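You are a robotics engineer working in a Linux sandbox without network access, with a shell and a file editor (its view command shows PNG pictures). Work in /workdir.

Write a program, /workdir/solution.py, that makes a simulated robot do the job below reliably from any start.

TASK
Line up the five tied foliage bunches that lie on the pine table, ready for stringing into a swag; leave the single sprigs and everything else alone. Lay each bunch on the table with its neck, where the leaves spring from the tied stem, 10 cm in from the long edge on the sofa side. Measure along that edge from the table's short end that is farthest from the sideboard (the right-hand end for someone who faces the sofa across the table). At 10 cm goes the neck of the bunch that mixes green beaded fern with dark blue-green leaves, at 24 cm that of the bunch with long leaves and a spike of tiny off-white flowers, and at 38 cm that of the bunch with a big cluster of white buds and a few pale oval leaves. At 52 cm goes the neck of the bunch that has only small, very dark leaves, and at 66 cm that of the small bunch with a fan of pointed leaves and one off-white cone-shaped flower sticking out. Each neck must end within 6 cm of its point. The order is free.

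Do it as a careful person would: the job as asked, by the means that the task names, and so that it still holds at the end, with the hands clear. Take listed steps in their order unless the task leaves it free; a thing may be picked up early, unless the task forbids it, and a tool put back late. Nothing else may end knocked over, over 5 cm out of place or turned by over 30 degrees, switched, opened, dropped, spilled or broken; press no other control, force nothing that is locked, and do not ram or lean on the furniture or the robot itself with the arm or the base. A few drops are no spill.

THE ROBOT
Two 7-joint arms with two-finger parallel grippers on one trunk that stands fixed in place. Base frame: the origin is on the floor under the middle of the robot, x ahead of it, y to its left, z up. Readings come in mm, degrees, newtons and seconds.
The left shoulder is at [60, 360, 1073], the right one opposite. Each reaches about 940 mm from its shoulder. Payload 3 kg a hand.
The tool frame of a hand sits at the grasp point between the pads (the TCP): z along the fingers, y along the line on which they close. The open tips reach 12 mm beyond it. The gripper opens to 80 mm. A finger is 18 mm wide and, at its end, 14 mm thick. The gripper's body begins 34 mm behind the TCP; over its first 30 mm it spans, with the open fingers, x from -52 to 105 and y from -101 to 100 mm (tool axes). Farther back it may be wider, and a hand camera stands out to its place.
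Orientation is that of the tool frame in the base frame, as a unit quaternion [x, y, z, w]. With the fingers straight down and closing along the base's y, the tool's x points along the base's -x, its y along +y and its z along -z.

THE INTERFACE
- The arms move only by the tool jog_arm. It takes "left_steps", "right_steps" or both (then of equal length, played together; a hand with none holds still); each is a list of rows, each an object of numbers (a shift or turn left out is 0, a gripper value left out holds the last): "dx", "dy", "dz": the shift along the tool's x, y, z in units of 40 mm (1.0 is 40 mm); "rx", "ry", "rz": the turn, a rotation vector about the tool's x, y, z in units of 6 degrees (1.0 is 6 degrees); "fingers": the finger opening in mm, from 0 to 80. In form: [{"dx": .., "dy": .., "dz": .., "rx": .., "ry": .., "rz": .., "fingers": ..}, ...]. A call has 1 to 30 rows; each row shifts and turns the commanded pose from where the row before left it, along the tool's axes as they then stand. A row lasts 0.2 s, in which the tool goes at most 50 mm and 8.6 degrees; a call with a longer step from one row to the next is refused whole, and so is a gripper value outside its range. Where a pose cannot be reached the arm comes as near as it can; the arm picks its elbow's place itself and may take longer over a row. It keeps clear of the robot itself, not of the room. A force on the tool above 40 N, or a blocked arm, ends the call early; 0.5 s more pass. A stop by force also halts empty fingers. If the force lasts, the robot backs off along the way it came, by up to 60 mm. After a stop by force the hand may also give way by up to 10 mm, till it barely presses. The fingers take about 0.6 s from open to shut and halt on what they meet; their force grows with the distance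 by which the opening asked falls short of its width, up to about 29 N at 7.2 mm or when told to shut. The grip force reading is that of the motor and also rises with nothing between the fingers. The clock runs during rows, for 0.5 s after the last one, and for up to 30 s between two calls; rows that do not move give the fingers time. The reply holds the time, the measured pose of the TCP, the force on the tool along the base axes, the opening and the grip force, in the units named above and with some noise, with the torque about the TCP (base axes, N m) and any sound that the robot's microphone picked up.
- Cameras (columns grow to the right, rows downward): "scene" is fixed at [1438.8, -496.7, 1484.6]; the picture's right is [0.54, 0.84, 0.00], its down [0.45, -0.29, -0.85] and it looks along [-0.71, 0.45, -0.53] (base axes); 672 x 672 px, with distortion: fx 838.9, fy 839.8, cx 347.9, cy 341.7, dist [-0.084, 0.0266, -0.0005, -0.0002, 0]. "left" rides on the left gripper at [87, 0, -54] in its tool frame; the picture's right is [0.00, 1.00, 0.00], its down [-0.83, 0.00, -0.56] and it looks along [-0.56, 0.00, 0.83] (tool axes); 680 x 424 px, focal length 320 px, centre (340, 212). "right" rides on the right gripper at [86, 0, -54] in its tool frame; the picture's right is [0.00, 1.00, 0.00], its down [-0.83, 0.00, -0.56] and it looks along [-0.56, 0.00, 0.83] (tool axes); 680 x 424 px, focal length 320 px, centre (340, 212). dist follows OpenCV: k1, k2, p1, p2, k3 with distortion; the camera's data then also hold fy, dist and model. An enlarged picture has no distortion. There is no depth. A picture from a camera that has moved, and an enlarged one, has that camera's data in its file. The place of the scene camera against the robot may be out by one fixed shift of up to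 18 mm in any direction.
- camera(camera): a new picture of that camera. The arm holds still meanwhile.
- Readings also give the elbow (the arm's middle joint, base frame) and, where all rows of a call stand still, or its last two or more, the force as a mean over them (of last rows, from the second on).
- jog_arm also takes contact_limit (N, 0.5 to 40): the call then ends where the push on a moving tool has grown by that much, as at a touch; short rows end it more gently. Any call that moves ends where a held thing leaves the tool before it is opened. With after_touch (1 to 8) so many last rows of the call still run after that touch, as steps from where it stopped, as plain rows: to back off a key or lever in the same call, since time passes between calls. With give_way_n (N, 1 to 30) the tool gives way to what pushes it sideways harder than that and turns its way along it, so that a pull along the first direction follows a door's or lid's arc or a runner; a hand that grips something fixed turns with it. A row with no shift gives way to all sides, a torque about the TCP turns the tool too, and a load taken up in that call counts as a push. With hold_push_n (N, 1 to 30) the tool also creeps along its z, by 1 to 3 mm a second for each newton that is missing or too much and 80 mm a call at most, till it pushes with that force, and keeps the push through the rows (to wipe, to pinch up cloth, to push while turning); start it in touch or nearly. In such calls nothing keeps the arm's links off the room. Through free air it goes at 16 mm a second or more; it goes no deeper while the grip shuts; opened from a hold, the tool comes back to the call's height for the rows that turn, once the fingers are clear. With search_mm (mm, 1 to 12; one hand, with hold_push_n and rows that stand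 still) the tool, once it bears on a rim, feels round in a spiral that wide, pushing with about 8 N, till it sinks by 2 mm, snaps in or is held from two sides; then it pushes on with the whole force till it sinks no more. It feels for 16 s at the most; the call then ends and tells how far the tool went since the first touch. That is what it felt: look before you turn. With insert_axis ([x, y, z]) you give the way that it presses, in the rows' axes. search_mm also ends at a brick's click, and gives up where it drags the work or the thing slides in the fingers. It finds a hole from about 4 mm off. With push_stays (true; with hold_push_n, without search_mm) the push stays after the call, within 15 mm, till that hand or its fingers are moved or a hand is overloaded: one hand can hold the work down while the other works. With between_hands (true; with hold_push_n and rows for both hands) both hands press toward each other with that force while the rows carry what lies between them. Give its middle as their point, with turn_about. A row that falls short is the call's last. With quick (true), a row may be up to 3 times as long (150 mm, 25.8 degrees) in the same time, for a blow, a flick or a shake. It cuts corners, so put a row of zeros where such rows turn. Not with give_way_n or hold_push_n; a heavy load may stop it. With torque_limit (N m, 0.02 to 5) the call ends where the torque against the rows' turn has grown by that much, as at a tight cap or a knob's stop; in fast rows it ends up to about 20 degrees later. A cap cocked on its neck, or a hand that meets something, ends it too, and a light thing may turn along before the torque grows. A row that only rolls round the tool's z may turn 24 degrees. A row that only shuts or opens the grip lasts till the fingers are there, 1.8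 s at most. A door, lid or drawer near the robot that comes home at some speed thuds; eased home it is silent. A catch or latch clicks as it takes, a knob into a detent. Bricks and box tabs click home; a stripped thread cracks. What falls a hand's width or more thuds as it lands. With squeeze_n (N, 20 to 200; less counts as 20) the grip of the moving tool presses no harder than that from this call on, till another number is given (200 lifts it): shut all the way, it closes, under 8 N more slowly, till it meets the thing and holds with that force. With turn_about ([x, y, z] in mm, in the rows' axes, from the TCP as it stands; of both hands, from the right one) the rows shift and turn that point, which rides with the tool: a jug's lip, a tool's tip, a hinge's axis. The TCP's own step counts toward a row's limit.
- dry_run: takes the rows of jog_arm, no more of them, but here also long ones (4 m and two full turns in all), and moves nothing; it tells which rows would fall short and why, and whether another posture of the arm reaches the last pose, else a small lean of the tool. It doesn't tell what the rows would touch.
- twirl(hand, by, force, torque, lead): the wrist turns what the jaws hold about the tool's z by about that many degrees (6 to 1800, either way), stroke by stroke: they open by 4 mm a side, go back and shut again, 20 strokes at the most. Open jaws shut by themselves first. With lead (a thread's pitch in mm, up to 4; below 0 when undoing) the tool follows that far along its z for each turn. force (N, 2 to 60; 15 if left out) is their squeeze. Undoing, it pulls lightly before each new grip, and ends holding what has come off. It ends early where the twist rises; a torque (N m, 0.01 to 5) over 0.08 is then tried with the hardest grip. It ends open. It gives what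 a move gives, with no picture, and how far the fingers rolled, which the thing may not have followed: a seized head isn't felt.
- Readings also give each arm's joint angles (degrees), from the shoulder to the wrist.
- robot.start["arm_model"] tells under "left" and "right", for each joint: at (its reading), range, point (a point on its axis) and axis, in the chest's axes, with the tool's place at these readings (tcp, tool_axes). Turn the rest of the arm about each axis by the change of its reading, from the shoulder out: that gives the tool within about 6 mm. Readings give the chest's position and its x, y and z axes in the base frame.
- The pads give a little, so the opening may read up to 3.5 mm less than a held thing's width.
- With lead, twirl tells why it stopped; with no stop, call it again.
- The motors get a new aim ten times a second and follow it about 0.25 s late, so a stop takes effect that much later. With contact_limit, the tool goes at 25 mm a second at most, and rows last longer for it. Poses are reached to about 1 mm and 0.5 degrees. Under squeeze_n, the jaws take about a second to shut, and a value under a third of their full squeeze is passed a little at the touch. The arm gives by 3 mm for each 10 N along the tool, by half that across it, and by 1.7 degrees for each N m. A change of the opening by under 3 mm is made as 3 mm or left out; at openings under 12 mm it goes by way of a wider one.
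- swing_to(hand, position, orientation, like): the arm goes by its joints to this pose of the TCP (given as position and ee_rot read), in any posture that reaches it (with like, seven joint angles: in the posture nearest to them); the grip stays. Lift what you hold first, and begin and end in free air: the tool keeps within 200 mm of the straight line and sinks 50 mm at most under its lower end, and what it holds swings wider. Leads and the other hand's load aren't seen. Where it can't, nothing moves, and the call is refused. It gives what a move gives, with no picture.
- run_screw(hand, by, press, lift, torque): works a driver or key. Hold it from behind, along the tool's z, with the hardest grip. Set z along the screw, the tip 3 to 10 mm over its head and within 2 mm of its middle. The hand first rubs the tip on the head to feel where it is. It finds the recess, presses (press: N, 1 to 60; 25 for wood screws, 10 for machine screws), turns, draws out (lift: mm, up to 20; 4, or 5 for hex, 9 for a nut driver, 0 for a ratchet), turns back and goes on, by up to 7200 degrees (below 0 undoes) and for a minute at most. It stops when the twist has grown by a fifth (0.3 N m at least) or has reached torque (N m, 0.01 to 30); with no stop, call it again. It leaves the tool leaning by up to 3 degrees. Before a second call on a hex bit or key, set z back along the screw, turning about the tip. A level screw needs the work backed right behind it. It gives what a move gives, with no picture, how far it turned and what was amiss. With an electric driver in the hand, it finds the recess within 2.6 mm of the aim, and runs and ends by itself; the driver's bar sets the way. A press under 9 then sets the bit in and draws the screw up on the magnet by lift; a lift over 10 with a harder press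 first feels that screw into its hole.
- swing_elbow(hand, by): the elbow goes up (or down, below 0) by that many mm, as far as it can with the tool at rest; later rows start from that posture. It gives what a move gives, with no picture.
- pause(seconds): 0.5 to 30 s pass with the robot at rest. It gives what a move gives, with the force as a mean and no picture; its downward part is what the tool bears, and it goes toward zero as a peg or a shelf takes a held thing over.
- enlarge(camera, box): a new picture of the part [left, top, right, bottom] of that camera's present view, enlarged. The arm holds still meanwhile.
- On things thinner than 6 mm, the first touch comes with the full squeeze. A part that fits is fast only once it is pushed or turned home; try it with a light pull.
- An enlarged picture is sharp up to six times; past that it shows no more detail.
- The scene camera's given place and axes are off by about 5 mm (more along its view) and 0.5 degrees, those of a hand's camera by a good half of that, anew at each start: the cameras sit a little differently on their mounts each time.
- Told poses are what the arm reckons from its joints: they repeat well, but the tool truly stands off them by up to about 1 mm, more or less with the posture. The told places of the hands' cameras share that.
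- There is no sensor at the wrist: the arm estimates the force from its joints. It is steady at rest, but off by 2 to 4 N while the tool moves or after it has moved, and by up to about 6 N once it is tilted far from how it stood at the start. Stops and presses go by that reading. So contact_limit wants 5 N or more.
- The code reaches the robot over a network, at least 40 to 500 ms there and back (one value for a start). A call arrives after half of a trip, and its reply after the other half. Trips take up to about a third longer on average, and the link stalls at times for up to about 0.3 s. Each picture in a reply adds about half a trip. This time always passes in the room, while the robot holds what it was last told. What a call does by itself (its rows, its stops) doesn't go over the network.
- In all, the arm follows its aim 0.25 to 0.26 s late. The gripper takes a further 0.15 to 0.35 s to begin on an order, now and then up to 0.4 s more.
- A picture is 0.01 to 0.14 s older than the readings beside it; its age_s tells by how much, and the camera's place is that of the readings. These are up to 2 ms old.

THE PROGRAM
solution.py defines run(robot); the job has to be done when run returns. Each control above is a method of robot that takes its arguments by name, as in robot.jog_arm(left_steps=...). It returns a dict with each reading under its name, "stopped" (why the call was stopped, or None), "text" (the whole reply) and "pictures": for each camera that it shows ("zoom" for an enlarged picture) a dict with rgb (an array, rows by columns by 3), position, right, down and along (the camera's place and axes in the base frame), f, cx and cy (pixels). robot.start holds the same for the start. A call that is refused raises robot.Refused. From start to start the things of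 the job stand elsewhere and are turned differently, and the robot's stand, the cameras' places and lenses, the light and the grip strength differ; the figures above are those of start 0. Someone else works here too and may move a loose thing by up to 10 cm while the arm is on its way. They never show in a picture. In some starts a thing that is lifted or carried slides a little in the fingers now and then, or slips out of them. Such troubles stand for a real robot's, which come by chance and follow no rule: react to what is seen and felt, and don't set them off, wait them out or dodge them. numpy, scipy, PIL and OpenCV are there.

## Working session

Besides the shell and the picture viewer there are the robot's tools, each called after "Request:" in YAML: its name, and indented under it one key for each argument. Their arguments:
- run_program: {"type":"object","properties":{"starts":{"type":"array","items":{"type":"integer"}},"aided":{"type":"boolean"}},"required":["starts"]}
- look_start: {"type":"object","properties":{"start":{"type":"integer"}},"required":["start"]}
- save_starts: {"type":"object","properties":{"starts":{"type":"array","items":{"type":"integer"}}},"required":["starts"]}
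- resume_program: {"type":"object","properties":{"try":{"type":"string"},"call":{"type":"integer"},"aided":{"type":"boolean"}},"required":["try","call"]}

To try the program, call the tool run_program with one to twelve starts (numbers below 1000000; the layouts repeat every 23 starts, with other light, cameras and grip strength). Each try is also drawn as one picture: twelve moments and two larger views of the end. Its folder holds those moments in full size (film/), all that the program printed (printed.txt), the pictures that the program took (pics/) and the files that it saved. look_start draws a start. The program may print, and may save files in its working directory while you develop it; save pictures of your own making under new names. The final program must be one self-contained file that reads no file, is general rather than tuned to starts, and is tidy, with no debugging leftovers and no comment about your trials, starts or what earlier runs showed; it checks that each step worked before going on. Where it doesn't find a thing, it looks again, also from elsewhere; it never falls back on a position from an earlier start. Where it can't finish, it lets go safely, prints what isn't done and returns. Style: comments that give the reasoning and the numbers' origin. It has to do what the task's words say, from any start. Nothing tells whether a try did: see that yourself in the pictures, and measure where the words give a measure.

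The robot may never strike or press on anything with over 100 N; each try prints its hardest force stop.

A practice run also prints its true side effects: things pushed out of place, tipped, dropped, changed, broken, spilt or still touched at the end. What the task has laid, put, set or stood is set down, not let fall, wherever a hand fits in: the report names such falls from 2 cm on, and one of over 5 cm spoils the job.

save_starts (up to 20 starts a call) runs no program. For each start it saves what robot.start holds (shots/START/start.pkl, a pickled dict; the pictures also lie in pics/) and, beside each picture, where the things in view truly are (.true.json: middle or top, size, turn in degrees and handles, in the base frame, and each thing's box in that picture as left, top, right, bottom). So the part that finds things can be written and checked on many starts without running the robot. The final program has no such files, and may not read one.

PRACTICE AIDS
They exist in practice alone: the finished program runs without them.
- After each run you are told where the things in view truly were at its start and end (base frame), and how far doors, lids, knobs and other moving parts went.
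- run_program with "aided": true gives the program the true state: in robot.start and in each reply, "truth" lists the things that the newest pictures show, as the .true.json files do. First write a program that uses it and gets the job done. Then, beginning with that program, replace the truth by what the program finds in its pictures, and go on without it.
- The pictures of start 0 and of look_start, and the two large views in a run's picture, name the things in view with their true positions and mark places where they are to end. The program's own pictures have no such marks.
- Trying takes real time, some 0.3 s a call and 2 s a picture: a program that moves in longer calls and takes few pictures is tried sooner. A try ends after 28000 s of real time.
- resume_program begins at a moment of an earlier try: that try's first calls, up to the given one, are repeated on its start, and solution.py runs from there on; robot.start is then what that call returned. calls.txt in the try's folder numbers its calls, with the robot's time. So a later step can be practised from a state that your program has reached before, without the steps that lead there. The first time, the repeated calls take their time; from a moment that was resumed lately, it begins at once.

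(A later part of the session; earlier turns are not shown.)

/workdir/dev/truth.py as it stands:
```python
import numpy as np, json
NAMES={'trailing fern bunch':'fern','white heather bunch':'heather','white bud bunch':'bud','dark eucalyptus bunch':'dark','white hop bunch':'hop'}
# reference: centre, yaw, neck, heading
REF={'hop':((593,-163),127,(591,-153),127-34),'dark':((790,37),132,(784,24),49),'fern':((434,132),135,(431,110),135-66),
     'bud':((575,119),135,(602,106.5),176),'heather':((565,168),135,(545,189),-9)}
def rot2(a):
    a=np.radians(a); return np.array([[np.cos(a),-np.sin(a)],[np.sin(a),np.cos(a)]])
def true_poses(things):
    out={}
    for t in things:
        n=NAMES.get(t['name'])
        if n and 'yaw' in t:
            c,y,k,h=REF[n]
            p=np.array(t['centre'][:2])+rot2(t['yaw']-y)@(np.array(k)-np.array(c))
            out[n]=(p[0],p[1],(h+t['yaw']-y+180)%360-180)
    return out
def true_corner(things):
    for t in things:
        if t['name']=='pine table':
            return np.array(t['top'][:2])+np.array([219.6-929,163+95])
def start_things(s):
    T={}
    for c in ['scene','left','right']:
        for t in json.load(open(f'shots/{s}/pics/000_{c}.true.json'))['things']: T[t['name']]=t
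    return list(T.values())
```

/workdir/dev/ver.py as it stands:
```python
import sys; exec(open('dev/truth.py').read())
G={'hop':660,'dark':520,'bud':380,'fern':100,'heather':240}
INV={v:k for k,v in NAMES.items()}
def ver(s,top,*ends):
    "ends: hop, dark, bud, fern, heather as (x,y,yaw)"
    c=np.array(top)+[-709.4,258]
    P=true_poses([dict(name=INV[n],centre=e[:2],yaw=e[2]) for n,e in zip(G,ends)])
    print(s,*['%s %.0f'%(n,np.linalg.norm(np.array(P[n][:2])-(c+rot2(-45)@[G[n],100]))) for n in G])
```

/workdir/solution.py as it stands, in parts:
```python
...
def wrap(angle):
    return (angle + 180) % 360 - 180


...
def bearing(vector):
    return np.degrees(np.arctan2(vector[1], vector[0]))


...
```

Request:
run_program:
  starts: [3037,3039,3044,3047,3048,3056]

```text
start 3037: the program ran to its end; ended at 362 s after 220 calls; force stops 1, the hardest at 40 N; side effects: none; picture: runs/048_start3037/film.png
truly, at the start (base frame, mm): white hop bunch middle [584.0, -146.0, 725.0], turned 163.0 degrees; pine table top [964.0, -130.0, 720.0], turned 135.0 degrees; dark eucalyptus bunch middle [794.0, 43.0, 734.0], turned 60.0 degrees; white bud bunch middle [610.0, 84.0, 729.0], turned 135.0 degrees; trailing fern bunch middle [469.0, 97.0, 724.0], turned 135.0 degrees; white heather bunch middle [601.0, 133.0, 727.0], turned 135.0 degrees; main spray of the trailing fern bunch middle [528.0, 175.0, 724.0], turned to 1.3 degrees (shut 0.0, open 30.0); bead fern spray of the trailing fern bunch middle [509.0, 165.0, 728.0], turned to -0.4 degrees (shut 0.0, open 30.0); dark eucalyptus spray of the trailing fern bunch middle [474.0, 173.0, 732.0], turned to 1.3 degrees (shut 0.0, open 30.0); sage leaf spray of the white bud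 bunch middle [574.0, 116.0, 736.0], turned to 0.4 degrees (shut 0.0, open 30.0); leaf rosette of the white heather bunch middle [614.0, 124.0, 730.0], turned to -0.8 degrees (shut 0.0, open 30.0); willow leaf spray of the white heather bunch middle [685.0, 131.0, 728.0], turned to -0.2 degrees (shut 0.0, open 30.0); main spray of the white bud bunch middle [518.0, 100.0, 731.0], turned to 3.7 degrees (shut 0.0, open 30.0); white bud spray of the white bud bunch middle [563.0, 67.0, 738.0], turned to -4.8 degrees (shut 0.0, open 30.0); main spray of the white heather bunch middle [687.0, 91.0, 729.0], turned to -0.3 degrees (shut 0.0, open 30.0); white hop spray of the white hop bunch middle [505.0, -101.0, 732.0], turned to -0.5 degrees (shut 0.0, open 30.0)
truly, at the end (base frame, mm): white hop bunch middle [783.0, -285.0, 725.0], turned 82.0 degrees; pine table top [964.0, -130.0, 720.0], turned 135.0 degrees; dark eucalyptus bunch middle [699.0, -161.0, 734.0], turned 125.0 degrees; white bud bunch middle [622.0, -65.0, 727.0], turned -1.0 degrees; trailing fern bunch middle [404.0, 144.0, 724.0], turned 119.0 degrees; white heather bunch middle [524.0, 26.0, 727.0], turned -171.0 degrees; white bud spray of the white bud bunch middle [645.0, -22.0, 740.0], turned to -4.8 degrees (shut 0.0, open 30.0); sage leaf spray of the white bud bunch middle [670.0, -64.0, 733.0], turned to -0.6 degrees (shut 0.0, open 30.0); short piece of twine middle [583.0, -76.0, 721.0]; main spray of the white bud bunch middle [700.0, -13.0, 731.0], turned to 1.3 degrees (shut 0.0, open 30.0); leaf rosette of the white heather bunch middle [539.0, 32.0, 730.0], turned to -1.2 degrees (shut 0.0, open 30.0); main spray of the white heather bunch middle [609.0, 71.0, 729.0], turned to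 -0.3 degrees (shut 0.0, open 30.0); willow leaf spray of the white heather bunch middle [576.0, 94.0, 728.0], turned to -0.2 degrees (shut 0.0, open 30.0); dark eucalyptus spray of the dark eucalyptus bunch middle [737.0, -136.0, 736.0], turned to -2.0 degrees (shut 0.0, open 30.0); main spray of the dark eucalyptus bunch middle [762.0, -116.0, 729.0], turned to -0.0 degrees (shut 0.0, open 30.0); twine offcut middle [851.0, -67.0, 721.0]
truly, parts that move: main spray of the trailing fern bunch turns from 0 (shut) to 30 (open) degrees: 1.3 at the start, -7.5 to 2.5 on the way, 1.5 at the end; bead fern spray of the trailing fern bunch turns from 0 (shut) to 30 (open) degrees: -0.4 at the start, -2.9 to 0.3 on the way, -0.3 at the end; dark eucalyptus spray of the trailing fern bunch turns from 0 (shut) to 30 (open) degrees: 1.3 at the start, -5.5 to 1.7 on the way, 1.4 at the end; sage leaf spray of the white bud bunch turns from 0 (shut) to 30 (open) degrees: 0.4 at the start, -0.7 to 1.1 on the way, -0.6 at the end; leaf rosette of the white heather bunch turns from 0 (shut) to 30 (open) degrees: -0.8 at the start, -2.3 to -0.8 on the way, -1.2 at the end; willow leaf spray of the white heather bunch turns from 0 (shut) to 30 (open) degrees: -0.2 at the start, -5.7 to -0.2 on the way, -0.2 at the end; main spray of the white bud bunch turns from 0 (shut) to 30 (open) degrees: 3.7 at the start, -0.9 to 3.7 on the way, 1.3 at the end; white bud spray of the white bud bunch turns from 0 (shut) to 30 (open) degrees: -4.8 at the start, -4.8 to -3.6 on the way, -4.8 at the end
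Carry: cone flower bunch, right arm
Sweep: white bud bunch, right arm
Carry: white bud bunch, right arm
Carry: fern bunch, right arm
Carry: flower spike bunch, right arm
Carry: dark leaf bunch, left arm
Carry: dark leaf bunch, right arm
Done: the neck of the fern bunch is 2 mm from its point
Done: the neck of the flower spike bunch is 1 mm from its point
Done: the neck of the white bud bunch is 4 mm from its point
Done: the neck of the dark leaf bunch is 5 mm from its point
Done: the neck of the cone flower bunch is 10 mm from its point

start 3039: the program ran to its end; ended at 566 s after 326 calls; force stops 0; side effects: none; picture: runs/048_start3039/film.png
truly, at the start (base frame, mm): white hop bunch middle [687.0, -202.0, 725.0], turned 170.0 degrees; pine table top [1000.0, -165.0, 720.0], turned 135.0 degrees; dark eucalyptus bunch middle [875.0, 52.0, 734.0], turned 76.0 degrees; white bud bunch middle [645.0, 49.0, 729.0], turned 135.0 degrees; trailing fern bunch middle [504.0, 62.0, 724.0], turned 135.0 degrees; white heather bunch middle [636.0, 97.0, 727.0], turned 135.0 degrees; dark eucalyptus spray of the trailing fern bunch middle [510.0, 137.0, 732.0], turned to 1.3 degrees (shut 0.0, open 30.0); bead fern spray of the trailing fern bunch middle [545.0, 130.0, 728.0], turned to -0.4 degrees (shut 0.0, open 30.0); main spray of the trailing fern bunch middle [564.0, 140.0, 724.0], turned to 1.3 degrees (shut 0.0, open 30.0); main spray of the white bud bunch middle [553.0, 65.0, 731.0], turned to 3.7 degrees (shut 0.0, open 30.0); sage leaf spray of the white bud bunch middle [610.0, 80.0, 736.0], turned to 0.4 degrees (shut 0.0, open 30.0); white bud spray of the white bud bunch middle [599.0, 32.0, 738.0], turned to -4.8 degrees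 (shut 0.0, open 30.0); leaf rosette of the white heather bunch middle [649.0, 89.0, 730.0], turned to -0.8 degrees (shut 0.0, open 30.0); willow leaf spray of the white heather bunch middle [721.0, 96.0, 728.0], turned to -0.2 degrees (shut 0.0, open 30.0); main spray of the white heather bunch middle [723.0, 56.0, 729.0], turned to -0.3 degrees (shut 0.0, open 30.0); short piece of twine middle [618.0, -108.0, 721.0]
truly, at the end (base frame, mm): white hop bunch middle [823.0, -320.0, 725.0], turned 81.0 degrees; pine table top [1000.0, -165.0, 720.0], turned 135.0 degrees; dark eucalyptus bunch middle [736.0, -201.0, 734.0], turned 125.0 degrees; white bud bunch middle [657.0, -95.0, 727.0], turned 10.0 degrees; trailing fern bunch middle [445.0, 103.0, 724.0], turned 109.0 degrees; white heather bunch middle [563.0, -9.0, 727.0], turned -172.0 degrees; white bud spray of the white bud bunch middle [671.0, -49.0, 740.0], turned to -4.8 degrees (shut 0.0, open 30.0); sage leaf spray of the white bud bunch middle [704.0, -85.0, 733.0], turned to -0.6 degrees (shut 0.0, open 30.0); main spray of the white bud bunch middle [723.0, -29.0, 731.0], turned to 1.1 degrees (shut 0.0, open 30.0); short piece of twine middle [618.0, -108.0, 721.0]; leaf rosette of the white heather bunch middle [577.0, -4.0, 730.0], turned to -1.0 degrees (shut 0.0, open 30.0); main spray of the white heather bunch middle [648.0, 35.0, 729.0], turned to -0.3 degrees (shut 0.0, open 30.0); willow leaf spray of the white heather bunch middle [614.0, 57.0, 728.0], turned to -0.2 degrees (shut 0.0, open 30.0); dark eucalyptus spray of the dark eucalyptus bunch middle [775.0, -176.0, 736.0], turned to -2.0 degrees (shut 0.0, open 30.0); main spray of the dark eucalyptus bunch middle [800.0, -156.0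, 729.0], turned to -0.0 degrees (shut 0.0, open 30.0); twine offcut middle [887.0, -102.0, 721.0]
truly, parts that move: dark eucalyptus spray of the trailing fern bunch turns from 0 (shut) to 30 (open) degrees: 1.3 at the start, -5.4 to 1.3 on the way, 1.2 at the end; bead fern spray of the trailing fern bunch turns from 0 (shut) to 30 (open) degrees: -0.4 at the start, -2.8 to -0.3 on the way, -0.4 at the end; main spray of the trailing fern bunch turns from 0 (shut) to 30 (open) degrees: 1.3 at the start, -0.9 to 1.3 on the way, 1.2 at the end; main spray of the white bud bunch turns from 0 (shut) to 30 (open) degrees: 3.7 at the start, -0.9 to 5.9 on the way, 1.1 at the end; sage leaf spray of the white bud bunch turns from 0 (shut) to 30 (open) degrees: 0.4 at the start, -1.1 to 1.1 on the way, -0.6 at the end; white bud spray of the white bud bunch turns from 0 (shut) to 30 (open) degrees: -4.8 at the start, -4.8 to -3.6 on the way, -4.8 at the end; leaf rosette of the white heather bunch turns from 0 (shut) to 30 (open) degrees: -0.8 at the start, -2.4 to -0.8 on the way, -1 at the end; willow leaf spray of the white heather bunch turns from 0 (shut) to 30 (open) degrees: -0.2 at the start, -5.7 to 0.4 on the way, -0.2 at the end
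Carry: cone flower bunch, right arm
  That did not work: stopped in row 4 (right hand): the held thing left the tool; the commanded pose is now the measured one
Carry: cone flower bunch, right arm
  That did not work: it sags in the fingers
Carry: cone flower bunch, right arm
Sweep: white bud bunch, right arm
Carry: white bud bunch, right arm
Carry: fern bunch, right arm
Carry: flower spike bunch, right arm
Carry: dark leaf bunch, left arm
  That did not work: stopped in row 5 (left hand): the held thing left the tool; the commanded pose is now the measured one
Carry: dark leaf bunch, left arm
Carry: dark leaf bunch, left arm
Carry: dark leaf bunch, right arm
Done: the neck of the fern bunch is 2 mm from its point
Done: the neck of the flower spike bunch is 5 mm from its point
Done: the neck of the white bud bunch is 9 mm from its point
Done: the neck of the dark leaf bunch is 5 mm from its point
Done: the neck of the cone flower bunch is 11 mm from its point

start 3044: the program ran to its end; ended at 463 s after 229 calls; force stops 0; side effects: none; picture: runs/048_start3044/film.png
truly, at the start (base frame, mm): white hop bunch middle [580.0, -127.0, 725.0], turned 168.0 degrees; pine table top [929.0, -95.0, 720.0], turned 135.0 degrees; dark eucalyptus bunch middle [866.0, 47.0, 734.0], turned 171.0 degrees; white bud bunch middle [575.0, 119.0, 729.0], turned 135.0 degrees; trailing fern bunch middle [434.0, 132.0, 724.0], turned 135.0 degrees; white heather bunch middle [565.0, 168.0, 727.0], turned 135.0 degrees; white hop spray of the white hop bunch middle [497.0, -89.0, 732.0], turned to -0.7 degrees (shut 0.0, open 30.0); willow leaf spray of the white hop bunch middle [555.0, -73.0, 730.0], turned to -0.4 degrees (shut 0.0, open 30.0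); main spray of the white hop bunch middle [563.0, -74.0, 725.0], turned to 0.4 degrees (shut 0.0, open 30.0); short piece of twine middle [547.0, -37.0, 721.0]; willow leaf spray of the white heather bunch middle [650.0, 166.0, 728.0], turned to -0.2 degrees (shut 0.0, open 30.0); main spray of the trailing fern bunch middle [493.0, 211.0, 724.0], turned to 1.3 degrees (shut 0.0, open 30.0); leaf rosette of the white heather bunch middle [578.0, 160.0, 730.0], turned to -0.8 degrees (shut 0.0, open 30.0); sage leaf spray of the white bud bunch middle [539.0, 151.0, 736.0], turned to 0.4 degrees (shut 0.0, open 30.0); bead fern spray of the trailing fern bunch middle [474.0, 200.0, 728.0], turned to -0.4 degrees (shut 0.0, open 30.0); dark eucalyptus spray of the trailing fern bunch middle [439.0, 208.0, 732.0], turned to 1.3 degrees (shut 0.0, open 30.0)
truly, at the end (base frame, mm): white hop bunch middle [747.0, -253.0, 725.0], turned 82.0 degrees; pine table top [929.0, -95.0, 720.0], turned 135.0 degrees; dark eucalyptus bunch middle [661.0, -134.0, 734.0], turned 125.0 degrees; white bud bunch middle [584.0, -31.0, 727.0], turned 8.0 degrees; trailing fern bunch middle [364.0, 175.0, 724.0], turned 129.0 degrees; white heather bunch middle [488.0, 59.0, 727.0], turned -170.0 degrees; white bud spray of the white bud bunch middle [600.0, 14.0, 740.0], turned to -4.7 degrees (shut 0.0, open 30.0); sage leaf spray of the white bud bunch middle [631.0, -23.0, 733.0], turned to -0.6 degrees (shut 0.0, open 30.0); main spray of the white bud bunch middle [652.0, 32.0, 731.0], turned to 1.5 degrees (shut 0.0, open 30.0); short piece of twine middle [548.0, -41.0, 721.0]; leaf rosette of the white heather bunch middle [502.0, 65.0, 730.0], turned to -1.2 degrees (shut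 0.0, open 30.0); main spray of the white heather bunch middle [572.0, 106.0, 729.0], turned to -0.3 degrees (shut 0.0, open 30.0); willow leaf spray of the white heather bunch middle [538.0, 127.0, 728.0], turned to -0.2 degrees (shut 0.0, open 30.0); dark eucalyptus spray of the dark eucalyptus bunch middle [699.0, -109.0, 736.0], turned to -2.0 degrees (shut 0.0, open 30.0); main spray of the dark eucalyptus bunch middle [724.0, -89.0, 729.0], turned to 0.0 degrees (shut 0.0, open 30.0); twine offcut middle [816.0, -31.0, 721.0]
truly, parts that move: white hop spray of the white hop bunch turns from 0 (shut) to 30 (open) degrees: -0.7 at the start, -2.3 to -0.6 on the way, -0.7 at the end; willow leaf spray of the white hop bunch turns from 0 (shut) to 30 (open) degrees: -0.4 at the start, -2.1 to 0.3 on the way, 0.2 at the end; main spray of the white hop bunch turns from 0 (shut) to 30 (open) degrees: 0.4 at the start, -1.1 to 0.8 on the way, 0.8 at the end; willow leaf spray of the white heather bunch turns from 0 (shut) to 30 (open) degrees: -0.2 at the start, -5.7 to 0.4 on the way, -0.2 at the end; main spray of the trailing fern bunch turns from 0 (shut) to 30 (open) degrees: 1.3 at the start, -2.6 to 1.9 on the way, 1.7 at the end; leaf rosette of the white heather bunch turns from 0 (shut) to 30 (open) degrees: -0.8 at the start, -2.3 to -0.8 on the way, -1.2 at the end; sage leaf spray of the white bud bunch turns from 0 (shut) to 30 (open) degrees: 0.4 at the start, -0.7 to 1.1 on the way, -0.6 at the end; bead fern spray of the trailing fern bunch turns from 0 (shut) to 30 (open) degrees: -0.4 at the start, -1.9 to -0 on the way, -0.2 at the end
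Carry: cone flower bunch, right arm
Sweep: white bud bunch, right arm
Carry: white bud bunch, right arm
Carry: fern bunch, right arm
Carry: flower spike bunch, right arm
Drag: dark leaf bunch, left arm
Drag: dark leaf bunch, left arm
Carry: dark leaf bunch, left arm
Done: the neck of the fern bunch is 6 mm from its point
Done: the neck of the flower spike bunch is 5 mm from its point
Done: the neck of the white bud bunch is 2 mm from its point
Done: the neck of the dark leaf bunch is 6 mm from its point
Done: the neck of the cone flower bunch is 9 mm from its point

start 3047: the program ran to its end; ended at 370 s after 234 calls; force stops 0; side effects: none; picture: runs/048_start3047/film.png
truly, at the start (base frame, mm): white hop bunch middle [533.0, -194.0, 725.0], turned 135.0 degrees; pine table top [894.0, -130.0, 720.0], turned 135.0 degrees; dark eucalyptus bunch middle [847.0, -6.0, 734.0], turned -177.0 degrees; white bud bunch middle [539.0, 84.0, 729.0], turned 135.0 degrees; trailing fern bunch middle [398.0, 97.0, 724.0], turned 135.0 degrees; white heather bunch middle [530.0, 133.0, 727.0], turned 135.0 degrees; willow leaf spray of the white heather bunch middle [614.0, 131.0, 728.0], turned to -0.2 degrees (shut 0.0, open 30.0); leaf rosette of the white heather bunch middle [543.0, 124.0, 730.0], turned to -0.8 degrees (shut 0.0, open 30.0); sage leaf spray of the white bud bunch middle [504.0, 116.0, 736.0], turned to 0.4 degrees (shut 0.0, open 30.0); main spray of the white heather bunch middle [617.0, 91.0, 729.0], turned to -0.3 degrees (shut 0.0, open 30.0); main spray of the trailing fern bunch middle [458.0, 175.0, 724.0], turned to 1.3 degrees (shut 0.0, open 30.0); bead fern spray of the trailing fern bunch middle [439.0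, 165.0, 728.0], turned to -0.4 degrees (shut 0.0, open 30.0); white bud spray of the white bud bunch middle [493.0, 67.0, 738.0], turned to -4.8 degrees (shut 0.0, open 30.0); main spray of the white bud bunch middle [447.0, 100.0, 731.0], turned to 3.7 degrees (shut 0.0, open 30.0); dark eucalyptus spray of the trailing fern bunch middle [403.0, 173.0, 732.0], turned to 1.3 degrees (shut 0.0, open 30.0); willow leaf spray of the white hop bunch middle [542.0, -136.0, 730.0], turned to -0.0 degrees (shut 0.0, open 30.0)
truly, at the end (base frame, mm): white hop bunch middle [718.0, -283.0, 725.0], turned 80.0 degrees; pine table top [894.0, -130.0, 720.0], turned 135.0 degrees; dark eucalyptus bunch middle [633.0, -159.0, 734.0], turned 125.0 degrees; white bud bunch middle [552.0, -59.0, 727.0], turned 8.0 degrees; trailing fern bunch middle [336.0, 144.0, 724.0], turned 119.0 degrees; white heather bunch middle [455.0, 26.0, 727.0], turned -171.0 degrees; white bud spray of the white bud bunch middle [568.0, -13.0, 740.0], turned to -4.7 degrees (shut 0.0, open 30.0); sage leaf spray of the white bud bunch middle [599.0, -50.0, 733.0], turned to -0.6 degrees (shut 0.0, open 30.0); main spray of the white bud bunch middle [620.0, 5.0, 731.0], turned to 1.5 degrees (shut 0.0, open 30.0); short piece of twine middle [514.0, -77.0, 721.0]; main spray of the white heather bunch middle [540.0, 71.0, 729.0], turned to -0.3 degrees (shut 0.0, open 30.0); leaf rosette of the white heather bunch middle [469.0, 31.0, 730.0], turned to -1.2 degrees (shut 0.0, open 30.0); willow leaf spray of the white heather bunch middle [506.0, 93.0, 728.0], turned to -0.2 degrees (shut 0.0, open 30.0); dark eucalyptus spray of the dark eucalyptus bunch middle [671.0, -134.0, 736.0], turned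 to -2.0 degrees (shut 0.0, open 30.0); main spray of the dark eucalyptus bunch middle [696.0, -113.0, 729.0], turned to -0.0 degrees (shut 0.0, open 30.0); twine offcut middle [781.0, -67.0, 721.0]
truly, parts that move: willow leaf spray of the white heather bunch turns from 0 (shut) to 30 (open) degrees: -0.2 at the start, -5.7 to 0.4 on the way, -0.2 at the end; leaf rosette of the white heather bunch turns from 0 (shut) to 30 (open) degrees: -0.8 at the start, -2.4 to -0.8 on the way, -1.2 at the end; sage leaf spray of the white bud bunch turns from 0 (shut) to 30 (open) degrees: 0.4 at the start, -1 to 1.1 on the way, -0.6 at the end; main spray of the white heather bunch turns from 0 (shut) to 30 (open) degrees: -0.3 at the start, -1.8 to 1.7 on the way, -0.3 at the end; main spray of the trailing fern bunch turns from 0 (shut) to 30 (open) degrees: 1.3 at the start, -2.1 to 2.2 on the way, 1.7 at the end; bead fern spray of the trailing fern bunch turns from 0 (shut) to 30 (open) degrees: -0.4 at the start, -1.5 to 0.1 on the way, -0.2 at the end; white bud spray of the white bud bunch turns from 0 (shut) to 30 (open) degrees: -4.8 at the start, -4.8 to -3.6 on the way, -4.7 at the end; main spray of the white bud bunch turns from 0 (shut) to 30 (open) degrees: 3.7 at the start, -0.9 to 3.7 on the way, 1.5 at the end
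Carry: cone flower bunch, right arm
Sweep: white bud bunch, right arm
Carry: white bud bunch, right arm
Carry: fern bunch, right arm
Carry: flower spike bunch, right arm
Drag: dark leaf bunch, right arm
Carry: dark leaf bunch, right arm
Carry: dark leaf bunch, right arm
Done: the neck of the fern bunch is 2 mm from its point
Done: the neck of the flower spike bunch is 5 mm from its point
Done: the neck of the white bud bunch is 5 mm from its point
Done: the neck of the dark leaf bunch is 7 mm from its point
Done: the neck of the cone flower bunch is 8 mm from its point

start 3048: the program ran to its end; ended at 302 s after 195 calls; force stops 0; side effects: none; picture: runs/048_start3048/film.png
truly, at the start (base frame, mm): white hop bunch middle [621.0, -188.0, 725.0], turned 145.0 degrees; pine table top [1000.0, -165.0, 720.0], turned 135.0 degrees; dark eucalyptus bunch middle [834.0, -42.0, 734.0], turned 135.0 degrees; white bud bunch middle [645.0, 49.0, 729.0], turned 135.0 degrees; trailing fern bunch middle [504.0, 62.0, 724.0], turned 135.0 degrees; white heather bunch middle [636.0, 97.0, 727.0], turned 135.0 degrees; white hop spray of the white hop bunch middle [560.0, -121.0, 732.0], turned to -1.9 degrees (shut 0.0, open 30.0); willow leaf spray of the white hop bunch middle [620.0, -129.0, 730.0], turned to -0.4 degrees (shut 0.0, open 30.0); main spray of the white hop bunch middle [626.0, -132.0, 726.0], turned to 1.6 degrees (shut 0.0, open 30.0); short piece of twine middle [618.0, -108.0, 721.0]; main spray of the trailing fern bunch middle [564.0, 140.0, 724.0], turned to 1.3 degrees (shut 0.0, open 30.0); leaf rosette of the white heather bunch middle [649.0, 89.0, 730.0], turned to -0.8 degrees (shut 0.0, open 30.0); sage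 leaf spray of the white bud bunch middle [610.0, 80.0, 736.0], turned to 0.4 degrees (shut 0.0, open 30.0); bead fern spray of the trailing fern bunch middle [545.0, 130.0, 728.0], turned to -0.4 degrees (shut 0.0, open 30.0); willow leaf spray of the white heather bunch middle [721.0, 96.0, 728.0], turned to -0.2 degrees (shut 0.0, open 30.0); dark eucalyptus spray of the trailing fern bunch middle [510.0, 137.0, 732.0], turned to 1.3 degrees (shut 0.0, open 30.0)
truly, at the end (base frame, mm): white hop bunch middle [824.0, -322.0, 725.0], turned 81.0 degrees; pine table top [1000.0, -165.0, 720.0], turned 135.0 degrees; dark eucalyptus bunch middle [735.0, -194.0, 734.0], turned 145.0 degrees; white bud bunch middle [658.0, -99.0, 727.0], turned 8.0 degrees; trailing fern bunch middle [438.0, 107.0, 724.0], turned 129.0 degrees; white heather bunch middle [563.0, -9.0, 727.0], turned -168.0 degrees; white bud spray of the white bud bunch middle [675.0, -53.0, 740.0], turned to -4.8 degrees (shut 0.0, open 30.0); sage leaf spray of the white bud bunch middle [706.0, -91.0, 733.0], turned to -0.6 degrees (shut 0.0, open 30.0); main spray of the white bud bunch middle [727.0, -36.0, 731.0], turned to 1.6 degrees (shut 0.0, open 30.0); short piece of twine middle [619.0, -112.0, 721.0]; leaf rosette of the white heather bunch middle [577.0, -2.0, 730.0], turned to -1.2 degrees (shut 0.0, open 30.0); main spray of the white heather bunch middle [646.0, 41.0, 729.0], turned to -0.3 degrees (shut 0.0, open 30.0); dark eucalyptus spray of the dark eucalyptus bunch middle [762.0, -157.0, 736.0], turned to -2.0 degrees (shut 0.0, open 30.0); willow leaf spray of the white heather bunch middle [611.0, 61.0, 728.0], turned to -0.2 degrees (shut 0.0, open 30.0); main spray of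 the dark eucalyptus bunch middle [778.0, -129.0, 729.0], turned to -0.0 degrees (shut 0.0, open 30.0); twine offcut middle [887.0, -102.0, 721.0]
truly, parts that move: white hop spray of the white hop bunch turns from 0 (shut) to 30 (open) degrees: -1.9 at the start, -2.4 to -1.3 on the way, -1.3 at the end; willow leaf spray of the white hop bunch turns from 0 (shut) to 30 (open) degrees: -0.4 at the start, -2.1 to -0.3 on the way, -0.3 at the end; main spray of the white hop bunch turns from 0 (shut) to 30 (open) degrees: 1.6 at the start, -1.2 to 1.6 on the way, 0.1 at the end; main spray of the trailing fern bunch turns from 0 (shut) to 30 (open) degrees: 1.3 at the start, -2.5 to 2.3 on the way, 1.7 at the end; leaf rosette of the white heather bunch turns from 0 (shut) to 30 (open) degrees: -0.8 at the start, -2.3 to -0.8 on the way, -1.2 at the end; sage leaf spray of the white bud bunch turns from 0 (shut) to 30 (open) degrees: 0.4 at the start, -0.6 to 1.1 on the way, -0.6 at the end; bead fern spray of the trailing fern bunch turns from 0 (shut) to 30 (open) degrees: -0.4 at the start, -1.8 to 0.2 on the way, -0.2 at the end; willow leaf spray of the white heather bunch turns from 0 (shut) to 30 (open) degrees: -0.2 at the start, -5.7 to 0.4 on the way, -0.2 at the end
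Carry: cone flower bunch, right arm
Carry: dark leaf bunch, right arm
Sweep: white bud bunch, right arm
Carry: white bud bunch, right arm
Carry: fern bunch, right arm
Carry: flower spike bunch, right arm
  That did not work: stopped in row 5 (right hand): the held thing left the tool; the commanded pose is now the measured one
Carry: flower spike bunch, right arm
Done: the neck of the fern bunch is 6 mm from its point
Done: the neck of the flower spike bunch is 5 mm from its point
Done: the neck of the white bud bunch is 3 mm from its point
Done: the neck of the dark leaf bunch is 4 mm from its point
Done: the neck of the cone flower bunch is 5 mm from its point

start 3056: the program ran to its end; ended at 364 s after 218 calls; force stops 1, the hardest at 40 N; side effects: none; picture: runs/048_start3056/film.png
truly, at the start (base frame, mm): white hop bunch middle [582.0, -158.0, 725.0], turned 151.0 degrees; pine table top [964.0, -130.0, 720.0], turned 135.0 degrees; dark eucalyptus bunch middle [819.0, 61.0, 734.0], turned 120.0 degrees; white bud bunch middle [610.0, 84.0, 729.0], turned 136.0 degrees; trailing fern bunch middle [432.0, 53.0, 724.0], turned 160.0 degrees; white heather bunch middle [601.0, 133.0, 727.0], turned 135.0 degrees; white hop spray of the white hop bunch middle [514.0, -98.0, 732.0], turned to -0.7 degrees (shut 0.0, open 30.0); willow leaf spray of the white hop bunch middle [574.0, -99.0, 730.0], turned to -0.4 degrees (shut 0.0, open 30.0); sage leaf spray of the white bud bunch middle [574.0, 116.0, 736.0], turned to -0.3 degrees (shut 0.0, open 30.0); main spray of the white hop bunch middle [581.0, -102.0, 725.0], turned to 0.6 degrees (shut 0.0, open 30.0); main spray of the trailing fern bunch middle [453.0, 149.0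, 724.0], turned to 1.2 degrees (shut 0.0, open 30.0); leaf rosette of the white heather bunch middle [614.0, 124.0, 730.0], turned to -0.8 degrees (shut 0.0, open 30.0); main spray of the white bud bunch middle [518.0, 99.0, 729.0], turned to 1.7 degrees (shut 0.0, open 30.0); bead fern spray of the trailing fern bunch middle [440.0, 132.0, 728.0], turned to -0.4 degrees (shut 0.0, open 30.0); white bud spray of the white bud bunch middle [564.0, 67.0, 739.0], turned to -4.7 degrees (shut 0.0, open 30.0); short piece of twine middle [583.0, -73.0, 721.0]
truly, at the end (base frame, mm): white hop bunch middle [788.0, -284.0, 725.0], turned 82.0 degrees; pine table top [964.0, -130.0, 720.0], turned 135.0 degrees; dark eucalyptus bunch middle [702.0, -161.0, 734.0], turned 125.0 degrees; white bud bunch middle [621.0, -60.0, 727.0], turned 10.0 degrees; trailing fern bunch middle [404.0, 142.0, 725.0], turned 120.0 degrees; white heather bunch middle [526.0, 26.0, 727.0], turned -171.0 degrees; white bud spray of the white bud bunch middle [635.0, -13.0, 740.0], turned to -4.5 degrees (shut 0.0, open 30.0); sage leaf spray of the white bud bunch middle [668.0, -50.0, 733.0], turned to -0.5 degrees (shut 0.0, open 30.0); main spray of the white bud bunch middle [688.0, 6.0, 731.0], turned to 1.5 degrees (shut 0.0, open 30.0); short piece of twine middle [584.0, -77.0, 721.0]; leaf rosette of the white heather bunch middle [541.0, 32.0, 730.0], turned to -1.2 degrees (shut 0.0, open 30.0); main spray of the white heather bunch middle [611.0, 71.0, 729.0], turned to -0.3 degrees (shut 0.0, open 30.0); willow leaf spray of the white heather bunch middle [577.0, 94.0, 728.0], turned to -0.2 degrees (shut 0.0, open 30.0); dark eucalyptus spray of the dark eucalyptus bunch middle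 [740.0, -136.0, 736.0], turned to -2.0 degrees (shut 0.0, open 30.0); main spray of the dark eucalyptus bunch middle [765.0, -116.0, 729.0], turned to -0.0 degrees (shut 0.0, open 30.0); twine offcut middle [851.0, -67.0, 721.0]
truly, parts that move: white hop spray of the white hop bunch turns from 0 (shut) to 30 (open) degrees: -0.7 at the start, -2.3 to -0.4 on the way, -0.9 at the end; willow leaf spray of the white hop bunch turns from 0 (shut) to 30 (open) degrees: -0.4 at the start, -2.1 to -0.3 on the way, -0.3 at the end; sage leaf spray of the white bud bunch turns from 0 (shut) to 30 (open) degrees: -0.3 at the start, -0.8 to 0.1 on the way, -0.5 at the end; main spray of the white hop bunch turns from 0 (shut) to 30 (open) degrees: 0.6 at the start, -1.2 to 0.6 on the way, 0.3 at the end; main spray of the trailing fern bunch turns from 0 (shut) to 30 (open) degrees: 1.2 at the start, -0.9 to 1.2 on the way, 0.8 at the end; leaf rosette of the white heather bunch turns from 0 (shut) to 30 (open) degrees: -0.8 at the start, -1.6 to -0.8 on the way, -1.2 at the end; main spray of the white bud bunch turns from 0 (shut) to 30 (open) degrees: 1.7 at the start, -7.3 to 1.7 on the way, 1.5 at the end; bead fern spray of the trailing fern bunch turns from 0 (shut) to 30 (open) degrees: -0.4 at the start, -2.7 to -0.4 on the way, -0.6 at the end
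Carry: cone flower bunch, right arm
Sweep: white bud bunch, right arm
Carry: white bud bunch, right arm
Carry: fern bunch, right arm
Carry: flower spike bunch, right arm
Carry: dark leaf bunch, left arm
Carry: dark leaf bunch, right arm
Done: the neck of the fern bunch is 4 mm from its point
Done: the neck of the flower spike bunch is 2 mm from its point
Done: the neck of the white bud bunch is 4 mm from its point
Done: the neck of the dark leaf bunch is 5 mm from its point
Done: the neck of the cone flower bunch is 8 mm from its point
```

```bash
cd /workdir && python3 - <<'EOF'
import numpy as np
exec(open('/workdir/dev/ver.py').read())
ver(3037,(964,-130),(783,-285,82),(699,-161,125),(622,-65,-1),(404,144,119),(524,26,-171))
ver(3039,(1000,-165),(823,-320,81),(736,-201,125),(657,-95,10),(445,103,109),(563,-9,-172))
ver(3044,(929,-95),(747,-253,82),(661,-134,125),(584,-31,8),(364,175,129),(488,59,-170))
ver(3047,(894,-130),(718,-283,80),(633,-159,125),(552,-59,8),(336,144,119),(455,26,-171))
ver(3048,(1000,-165),(824,-322,81),(735,-194,145),(658,-99,8),(438,107,129),(563,-9,-168))
ver(3056,(964,-130),(788,-284,82),(702,-161,125),(621,-60,10),(404,142,120),(526,26,-171))
EOF
ls runs/048_start3037; head -c 1500 runs/048_start3037/calls.txt; echo; for s in 3037 3056; do echo == $s; grep -n -i "stop" runs/048_start$s/calls.txt | cut -c1-260 | head -40; done
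```

```text
3037 hop 9 dark 4 bud 5 fern 4 heather 7
3039 hop 9 dark 9 bud 5 fern 8 heather 7
3044 hop 12 dark 13 bud 10 fern 10 heather 9
3047 hop 7 dark 3 bud 4 fern 4 heather 7
3048 hop 11 dark 5 bud 8 fern 8 heather 9
3056 hop 8 dark 4 bud 5 fern 7 heather 7
calls.txt
film
film.png
pics
printed.txt
solution.py
1 2.8 s jog_arm
2 4.4 s jog_arm
3 4.6 s camera
4 6.5 s jog_arm
5 6.7 s camera
6 9.1 s jog_arm
7 11.1 s jog_arm
8 11.3 s enlarge
9 11.5 s enlarge
10 13.8 s jog_arm
11 14.0 s enlarge
12 14.2 s enlarge
13 18.0 s jog_arm
14 22.4 s jog_arm
15 25.6 s jog_arm
16 28.8 s jog_arm
17 30.1 s jog_arm
18 35.7 s jog_arm
19 41.3 s jog_arm
20 42.1 s jog_arm
21 42.3 s camera
22 43.5 s jog_arm
23 44.5 s jog_arm
24 46.8 s jog_arm
25 46.9 s enlarge
26 47.1 s enlarge
27 48.8 s jog_arm
28 49.0 s enlarge
29 49.2 s enlarge
30 53.0 s jog_arm
31 56.4 s jog_arm
32 57.7 s jog_arm
33 57.8 s camera
34 59.3 s jog_arm
35 60.2 s jog_arm
36 64.6 s jog_arm
37 67.0 s jog_arm
38 67.9 s jog_arm
39 69.2 s jog_arm
40 70.4 s jog_arm
41 70.5 s camera
42 72.5 s jog_arm
43 72.6 s camera
44 75.8 s jog_arm
45 78.8 s jog_arm
46 80.1 s jog_arm
47 80.9 s jog_arm
48 82.2 s jog_arm
49 83.4 s jog_arm
50 85.9 s jog_arm
51 86.0 s enlarge
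52 86.3 s enlarge
53 88.1 s jog_arm
54 88.2 s enlarge
55 88.5 s enlarge
56 93.1 s jog_arm
57 97.5 s jog_arm
58 98.8 s jog_arm
59 101.5 s jog_arm
60 104.3 s jog_arm
61 105.4 s jog_arm
62 106.6 s jog_arm
63 107.7 s jog_arm
64 112.1 s jog_arm
65 112.2 s enlarge
66 112.5 s enlarge
67 114.0 s jog_arm
68 114.1 s enlarge
69 114.3 s enlarge
70 120.0 s jog_arm
71 124.8 s jog_arm
72 125.6 s jog_arm
73 127.0 s jog_arm
74 127.1 s camera
75 128.8 s jog_arm
76 129.6 s jog_arm
77 134.2 s jog_arm
78 136.8 s jog_arm
79 137.7 s jog_arm
80 138.9 s jog_arm
81 140.2 s jog_arm
82 140.3 s camera
83 142.2 s jog_arm
84 1
== 3037
== 3056
```

```bash
cd /workdir && cat > dev/lightlog.py <<'EOF'


# ---- dev only
_run=run
def run(robot):
    st={'n':0}; jf=open('jog.txt','w')
    class P:
        start=robot.start; Refused=robot.Refused
        def __getattr__(s,k):
            def f(**a):
                r=getattr(robot,k)(**a); st['n']+=1
                if k not in('camera','enlarge'):
                    sd='left' if ('left_steps' in a or a.get('hand')=='left') else 'right'
                    ax=Rotation.from_quat(r[sd+'_ee_rot']).as_matrix()
                    ex=[l for l in r['text'].split('\n') if not l.startswith(('t:','left_','right_','chest','stops so','left joints','right joints'))]
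                    import sys; fr=sys._getframe(1); nm=[]
                    while fr and len(nm)<4: nm.append(fr.f_code.co_name); fr=fr.f_back
                    jf.write('%d %s %s n%d %s y%d p%d w%.1f F%s %s\n'%(st['n'],'<'.join(nm),sd[0],len(a.get(sd+'_steps',())),np.round(r[sd+'_position'],1).tolist(),wrap(bearing(ax[:2,1])-90),np.degrees(np.arctan2(ax[2,0],-ax[2,2])),r[sd+'_grip_width'],np.round(r[sd+'_force']).astype(int).tolist(),' | '.join(ex)[:220]+(' STOPS'+r['text'].split('stops so far:')[1][:3] if 'stops so far' in r['text'] else ''))); jf.flush()
                return r
            return f
    _run(P())
EOF
cat dev/cand_048.py dev/lightlog.py > solution.py
```

```text
(no output)
```

Request:
run_program:
  starts: [3037,3056]
  aided: true

```text
start 3037: the program ran to its end; ended at 363 s after 220 calls; force stops 0; side effects: none; picture: runs/049_start3037/film.png
truly, at the start (base frame, mm): white hop bunch middle [584.0, -146.0, 725.0], turned 163.0 degrees; pine table top [964.0, -130.0, 720.0], turned 135.0 degrees; dark eucalyptus bunch middle [794.0, 43.0, 734.0], turned 60.0 degrees; white bud bunch middle [610.0, 84.0, 729.0], turned 135.0 degrees; trailing fern bunch middle [469.0, 97.0, 724.0], turned 135.0 degrees; white heather bunch middle [601.0, 133.0, 727.0], turned 135.0 degrees; main spray of the trailing fern bunch middle [528.0, 175.0, 724.0], turned to 1.3 degrees (shut 0.0, open 30.0); bead fern spray of the trailing fern bunch middle [509.0, 165.0, 728.0], turned to -0.4 degrees (shut 0.0, open 30.0); dark eucalyptus spray of the trailing fern bunch middle [474.0, 173.0, 732.0], turned to 1.3 degrees (shut 0.0, open 30.0); sage leaf spray of the white bud bunch middle [574.0, 116.0, 736.0], turned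 to 0.4 degrees (shut 0.0, open 30.0); leaf rosette of the white heather bunch middle [614.0, 124.0, 730.0], turned to -0.8 degrees (shut 0.0, open 30.0); willow leaf spray of the white heather bunch middle [685.0, 131.0, 728.0], turned to -0.2 degrees (shut 0.0, open 30.0); main spray of the white bud bunch middle [518.0, 100.0, 731.0], turned to 3.7 degrees (shut 0.0, open 30.0); white bud spray of the white bud bunch middle [563.0, 67.0, 738.0], turned to -4.8 degrees (shut 0.0, open 30.0); main spray of the white heather bunch middle [687.0, 91.0, 729.0], turned to -0.3 degrees (shut 0.0, open 30.0); white hop spray of the white hop bunch middle [505.0, -101.0, 732.0], turned to -0.5 degrees (shut 0.0, open 30.0)
truly, at the end (base frame, mm): white hop bunch middle [784.0, -283.0, 725.0], turned 82.0 degrees; pine table top [964.0, -130.0, 720.0], turned 135.0 degrees; dark eucalyptus bunch middle [700.0, -161.0, 734.0], turned 125.0 degrees; white bud bunch middle [624.0, -64.0, 727.0], turned -2.0 degrees; trailing fern bunch middle [401.0, 145.0, 724.0], turned 128.0 degrees; white heather bunch middle [523.0, 27.0, 727.0], turned -172.0 degrees; white bud spray of the white bud bunch middle [647.0, -22.0, 740.0], turned to -4.8 degrees (shut 0.0, open 30.0); sage leaf spray of the white bud bunch middle [672.0, -64.0, 733.0], turned to -0.6 degrees (shut 0.0, open 30.0); short piece of twine middle [582.0, -77.0, 721.0]; main spray of the white bud bunch middle [702.0, -13.0, 731.0], turned to 1.6 degrees (shut 0.0, open 30.0); leaf rosette of the white heather bunch middle [538.0, 32.0, 730.0], turned to -1.1 degrees (shut 0.0, open 30.0); main spray of the white heather bunch middle [609.0, 71.0, 729.0], turned to -0.3 degrees (shut 0.0, open 30.0); willow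 leaf spray of the white heather bunch middle [575.0, 93.0, 728.0], turned to -0.2 degrees (shut 0.0, open 30.0); dark eucalyptus spray of the dark eucalyptus bunch middle [738.0, -137.0, 736.0], turned to -2.0 degrees (shut 0.0, open 30.0); main spray of the dark eucalyptus bunch middle [763.0, -116.0, 729.0], turned to -0.0 degrees (shut 0.0, open 30.0); twine offcut middle [851.0, -67.0, 721.0]
truly, parts that move: main spray of the trailing fern bunch turns from 0 (shut) to 30 (open) degrees: 1.3 at the start, -7.6 to 5.4 on the way, 1.3 at the end; bead fern spray of the trailing fern bunch turns from 0 (shut) to 30 (open) degrees: -0.4 at the start, -2.9 to 1.9 on the way, -0.4 at the end; dark eucalyptus spray of the trailing fern bunch turns from 0 (shut) to 30 (open) degrees: 1.3 at the start, -5.6 to 3.1 on the way, 1.3 at the end; sage leaf spray of the white bud bunch turns from 0 (shut) to 30 (open) degrees: 0.4 at the start, -0.7 to 1.1 on the way, -0.6 at the end; leaf rosette of the white heather bunch turns from 0 (shut) to 30 (open) degrees: -0.8 at the start, -2.3 to -0.8 on the way, -1.1 at the end; willow leaf spray of the white heather bunch turns from 0 (shut) to 30 (open) degrees: -0.2 at the start, -5.8 to -0.1 on the way, -0.2 at the end; main spray of the white bud bunch turns from 0 (shut) to 30 (open) degrees: 3.7 at the start, -0.9 to 3.7 on the way, 1.6 at the end; white bud spray of the white bud bunch turns from 0 (shut) to 30 (open) degrees: -4.8 at the start, -4.8 to -3.6 on the way, -4.8 at the end
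Carry: cone flower bunch, right arm
Sweep: white bud bunch, right arm
Carry: white bud bunch, right arm
Carry: fern bunch, right arm
Carry: flower spike bunch, right arm
Carry: dark leaf bunch, left arm
Carry: dark leaf bunch, right arm
Done: the neck of the fern bunch is 1 mm from its point
Done: the neck of the flower spike bunch is 1 mm from its point
Done: the neck of the white bud bunch is 5 mm from its point
Done: the neck of the dark leaf bunch is 5 mm from its point
Done: the neck of the cone flower bunch is 10 mm from its point

start 3056: the program ran to its end; ended at 379 s after 223 calls; force stops 0; side effects: none; picture: runs/049_start3056/film.png
truly, at the start (base frame, mm): white hop bunch middle [582.0, -158.0, 725.0], turned 151.0 degrees; pine table top [964.0, -130.0, 720.0], turned 135.0 degrees; dark eucalyptus bunch middle [819.0, 61.0, 734.0], turned 120.0 degrees; white bud bunch middle [610.0, 84.0, 729.0], turned 136.0 degrees; trailing fern bunch middle [432.0, 53.0, 724.0], turned 160.0 degrees; white heather bunch middle [601.0, 133.0, 727.0], turned 135.0 degrees; white hop spray of the white hop bunch middle [514.0, -98.0, 732.0], turned to -0.7 degrees (shut 0.0, open 30.0); willow leaf spray of the white hop bunch middle [574.0, -99.0, 730.0], turned to -0.4 degrees (shut 0.0, open 30.0); sage leaf spray of the white bud bunch middle [574.0, 116.0, 736.0], turned to -0.3 degrees (shut 0.0, open 30.0); main spray of the white hop bunch middle [581.0, -102.0, 725.0], turned to 0.6 degrees (shut 0.0, open 30.0); main spray of the trailing fern bunch middle [453.0, 149.0, 724.0], turned to 1.2 degrees (shut 0.0, open 30.0); leaf rosette of the white heather bunch middle [614.0, 124.0, 730.0], turned to -0.8 degrees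 (shut 0.0, open 30.0); main spray of the white bud bunch middle [518.0, 99.0, 729.0], turned to 1.7 degrees (shut 0.0, open 30.0); bead fern spray of the trailing fern bunch middle [440.0, 132.0, 728.0], turned to -0.4 degrees (shut 0.0, open 30.0); white bud spray of the white bud bunch middle [564.0, 67.0, 739.0], turned to -4.7 degrees (shut 0.0, open 30.0); short piece of twine middle [583.0, -73.0, 721.0]
truly, at the end (base frame, mm): white hop bunch middle [786.0, -286.0, 725.0], turned 82.0 degrees; pine table top [964.0, -130.0, 720.0], turned 135.0 degrees; dark eucalyptus bunch middle [701.0, -162.0, 734.0], turned 126.0 degrees; white bud bunch middle [620.0, -61.0, 727.0], turned 9.0 degrees; trailing fern bunch middle [407.0, 139.0, 724.0], turned 109.0 degrees; white heather bunch middle [526.0, 24.0, 727.0], turned -172.0 degrees; white bud spray of the white bud bunch middle [635.0, -15.0, 740.0], turned to -4.6 degrees (shut 0.0, open 30.0); sage leaf spray of the white bud bunch middle [667.0, -52.0, 733.0], turned to -0.6 degrees (shut 0.0, open 30.0); main spray of the white bud bunch middle [687.0, 4.0, 731.0], turned to 1.6 degrees (shut 0.0, open 30.0); short piece of twine middle [584.0, -77.0, 721.0]; leaf rosette of the white heather bunch middle [540.0, 30.0, 730.0], turned to -1.3 degrees (shut 0.0, open 30.0); main spray of the white heather bunch middle [611.0, 68.0, 729.0], turned to -0.3 degrees (shut 0.0, open 30.0); willow leaf spray of the white heather bunch middle [577.0, 91.0, 728.0], turned to -0.2 degrees (shut 0.0, open 30.0); dark eucalyptus spray of the dark eucalyptus bunch middle [739.0, -136.0, 736.0], turned to -2.0 degrees (shut 0.0, open 30.0); main spray of the dark eucalyptus bunch middle [764.0, -116.0, 729.0], turned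 to -0.0 degrees (shut 0.0, open 30.0); twine offcut middle [851.0, -67.0, 721.0]
truly, parts that move: white hop spray of the white hop bunch turns from 0 (shut) to 30 (open) degrees: -0.7 at the start, -2.3 to -0.6 on the way, -0.8 at the end; willow leaf spray of the white hop bunch turns from 0 (shut) to 30 (open) degrees: -0.4 at the start, -2.1 to -0.3 on the way, -0.3 at the end; sage leaf spray of the white bud bunch turns from 0 (shut) to 30 (open) degrees: -0.3 at the start, -0.8 to 0.1 on the way, -0.6 at the end; main spray of the white hop bunch turns from 0 (shut) to 30 (open) degrees: 0.6 at the start, -1.1 to 0.6 on the way, 0.4 at the end; main spray of the trailing fern bunch turns from 0 (shut) to 30 (open) degrees: 1.2 at the start, -0.9 to 1.6 on the way, 1.6 at the end; leaf rosette of the white heather bunch turns from 0 (shut) to 30 (open) degrees: -0.8 at the start, -1.6 to -0.8 on the way, -1.3 at the end; main spray of the white bud bunch turns from 0 (shut) to 30 (open) degrees: 1.7 at the start, -7.8 to 1.7 on the way, 1.6 at the end; bead fern spray of the trailing fern bunch turns from 0 (shut) to 30 (open) degrees: -0.4 at the start, -2.7 to -0.2 on the way, -0.2 at the end
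Carry: cone flower bunch, right arm
Sweep: white bud bunch, right arm
Carry: white bud bunch, right arm
Carry: flower spike bunch, right arm
Carry: fern bunch, right arm
Carry: dark leaf bunch, left arm
Carry: dark leaf bunch, right arm
Done: the neck of the fern bunch is 4 mm from its point
Done: the neck of the flower spike bunch is 2 mm from its point
Done: the neck of the white bud bunch is 5 mm from its point
Done: the neck of the dark leaf bunch is 5 mm from its point
Done: the neck of the cone flower bunch is 8 mm from its point
```

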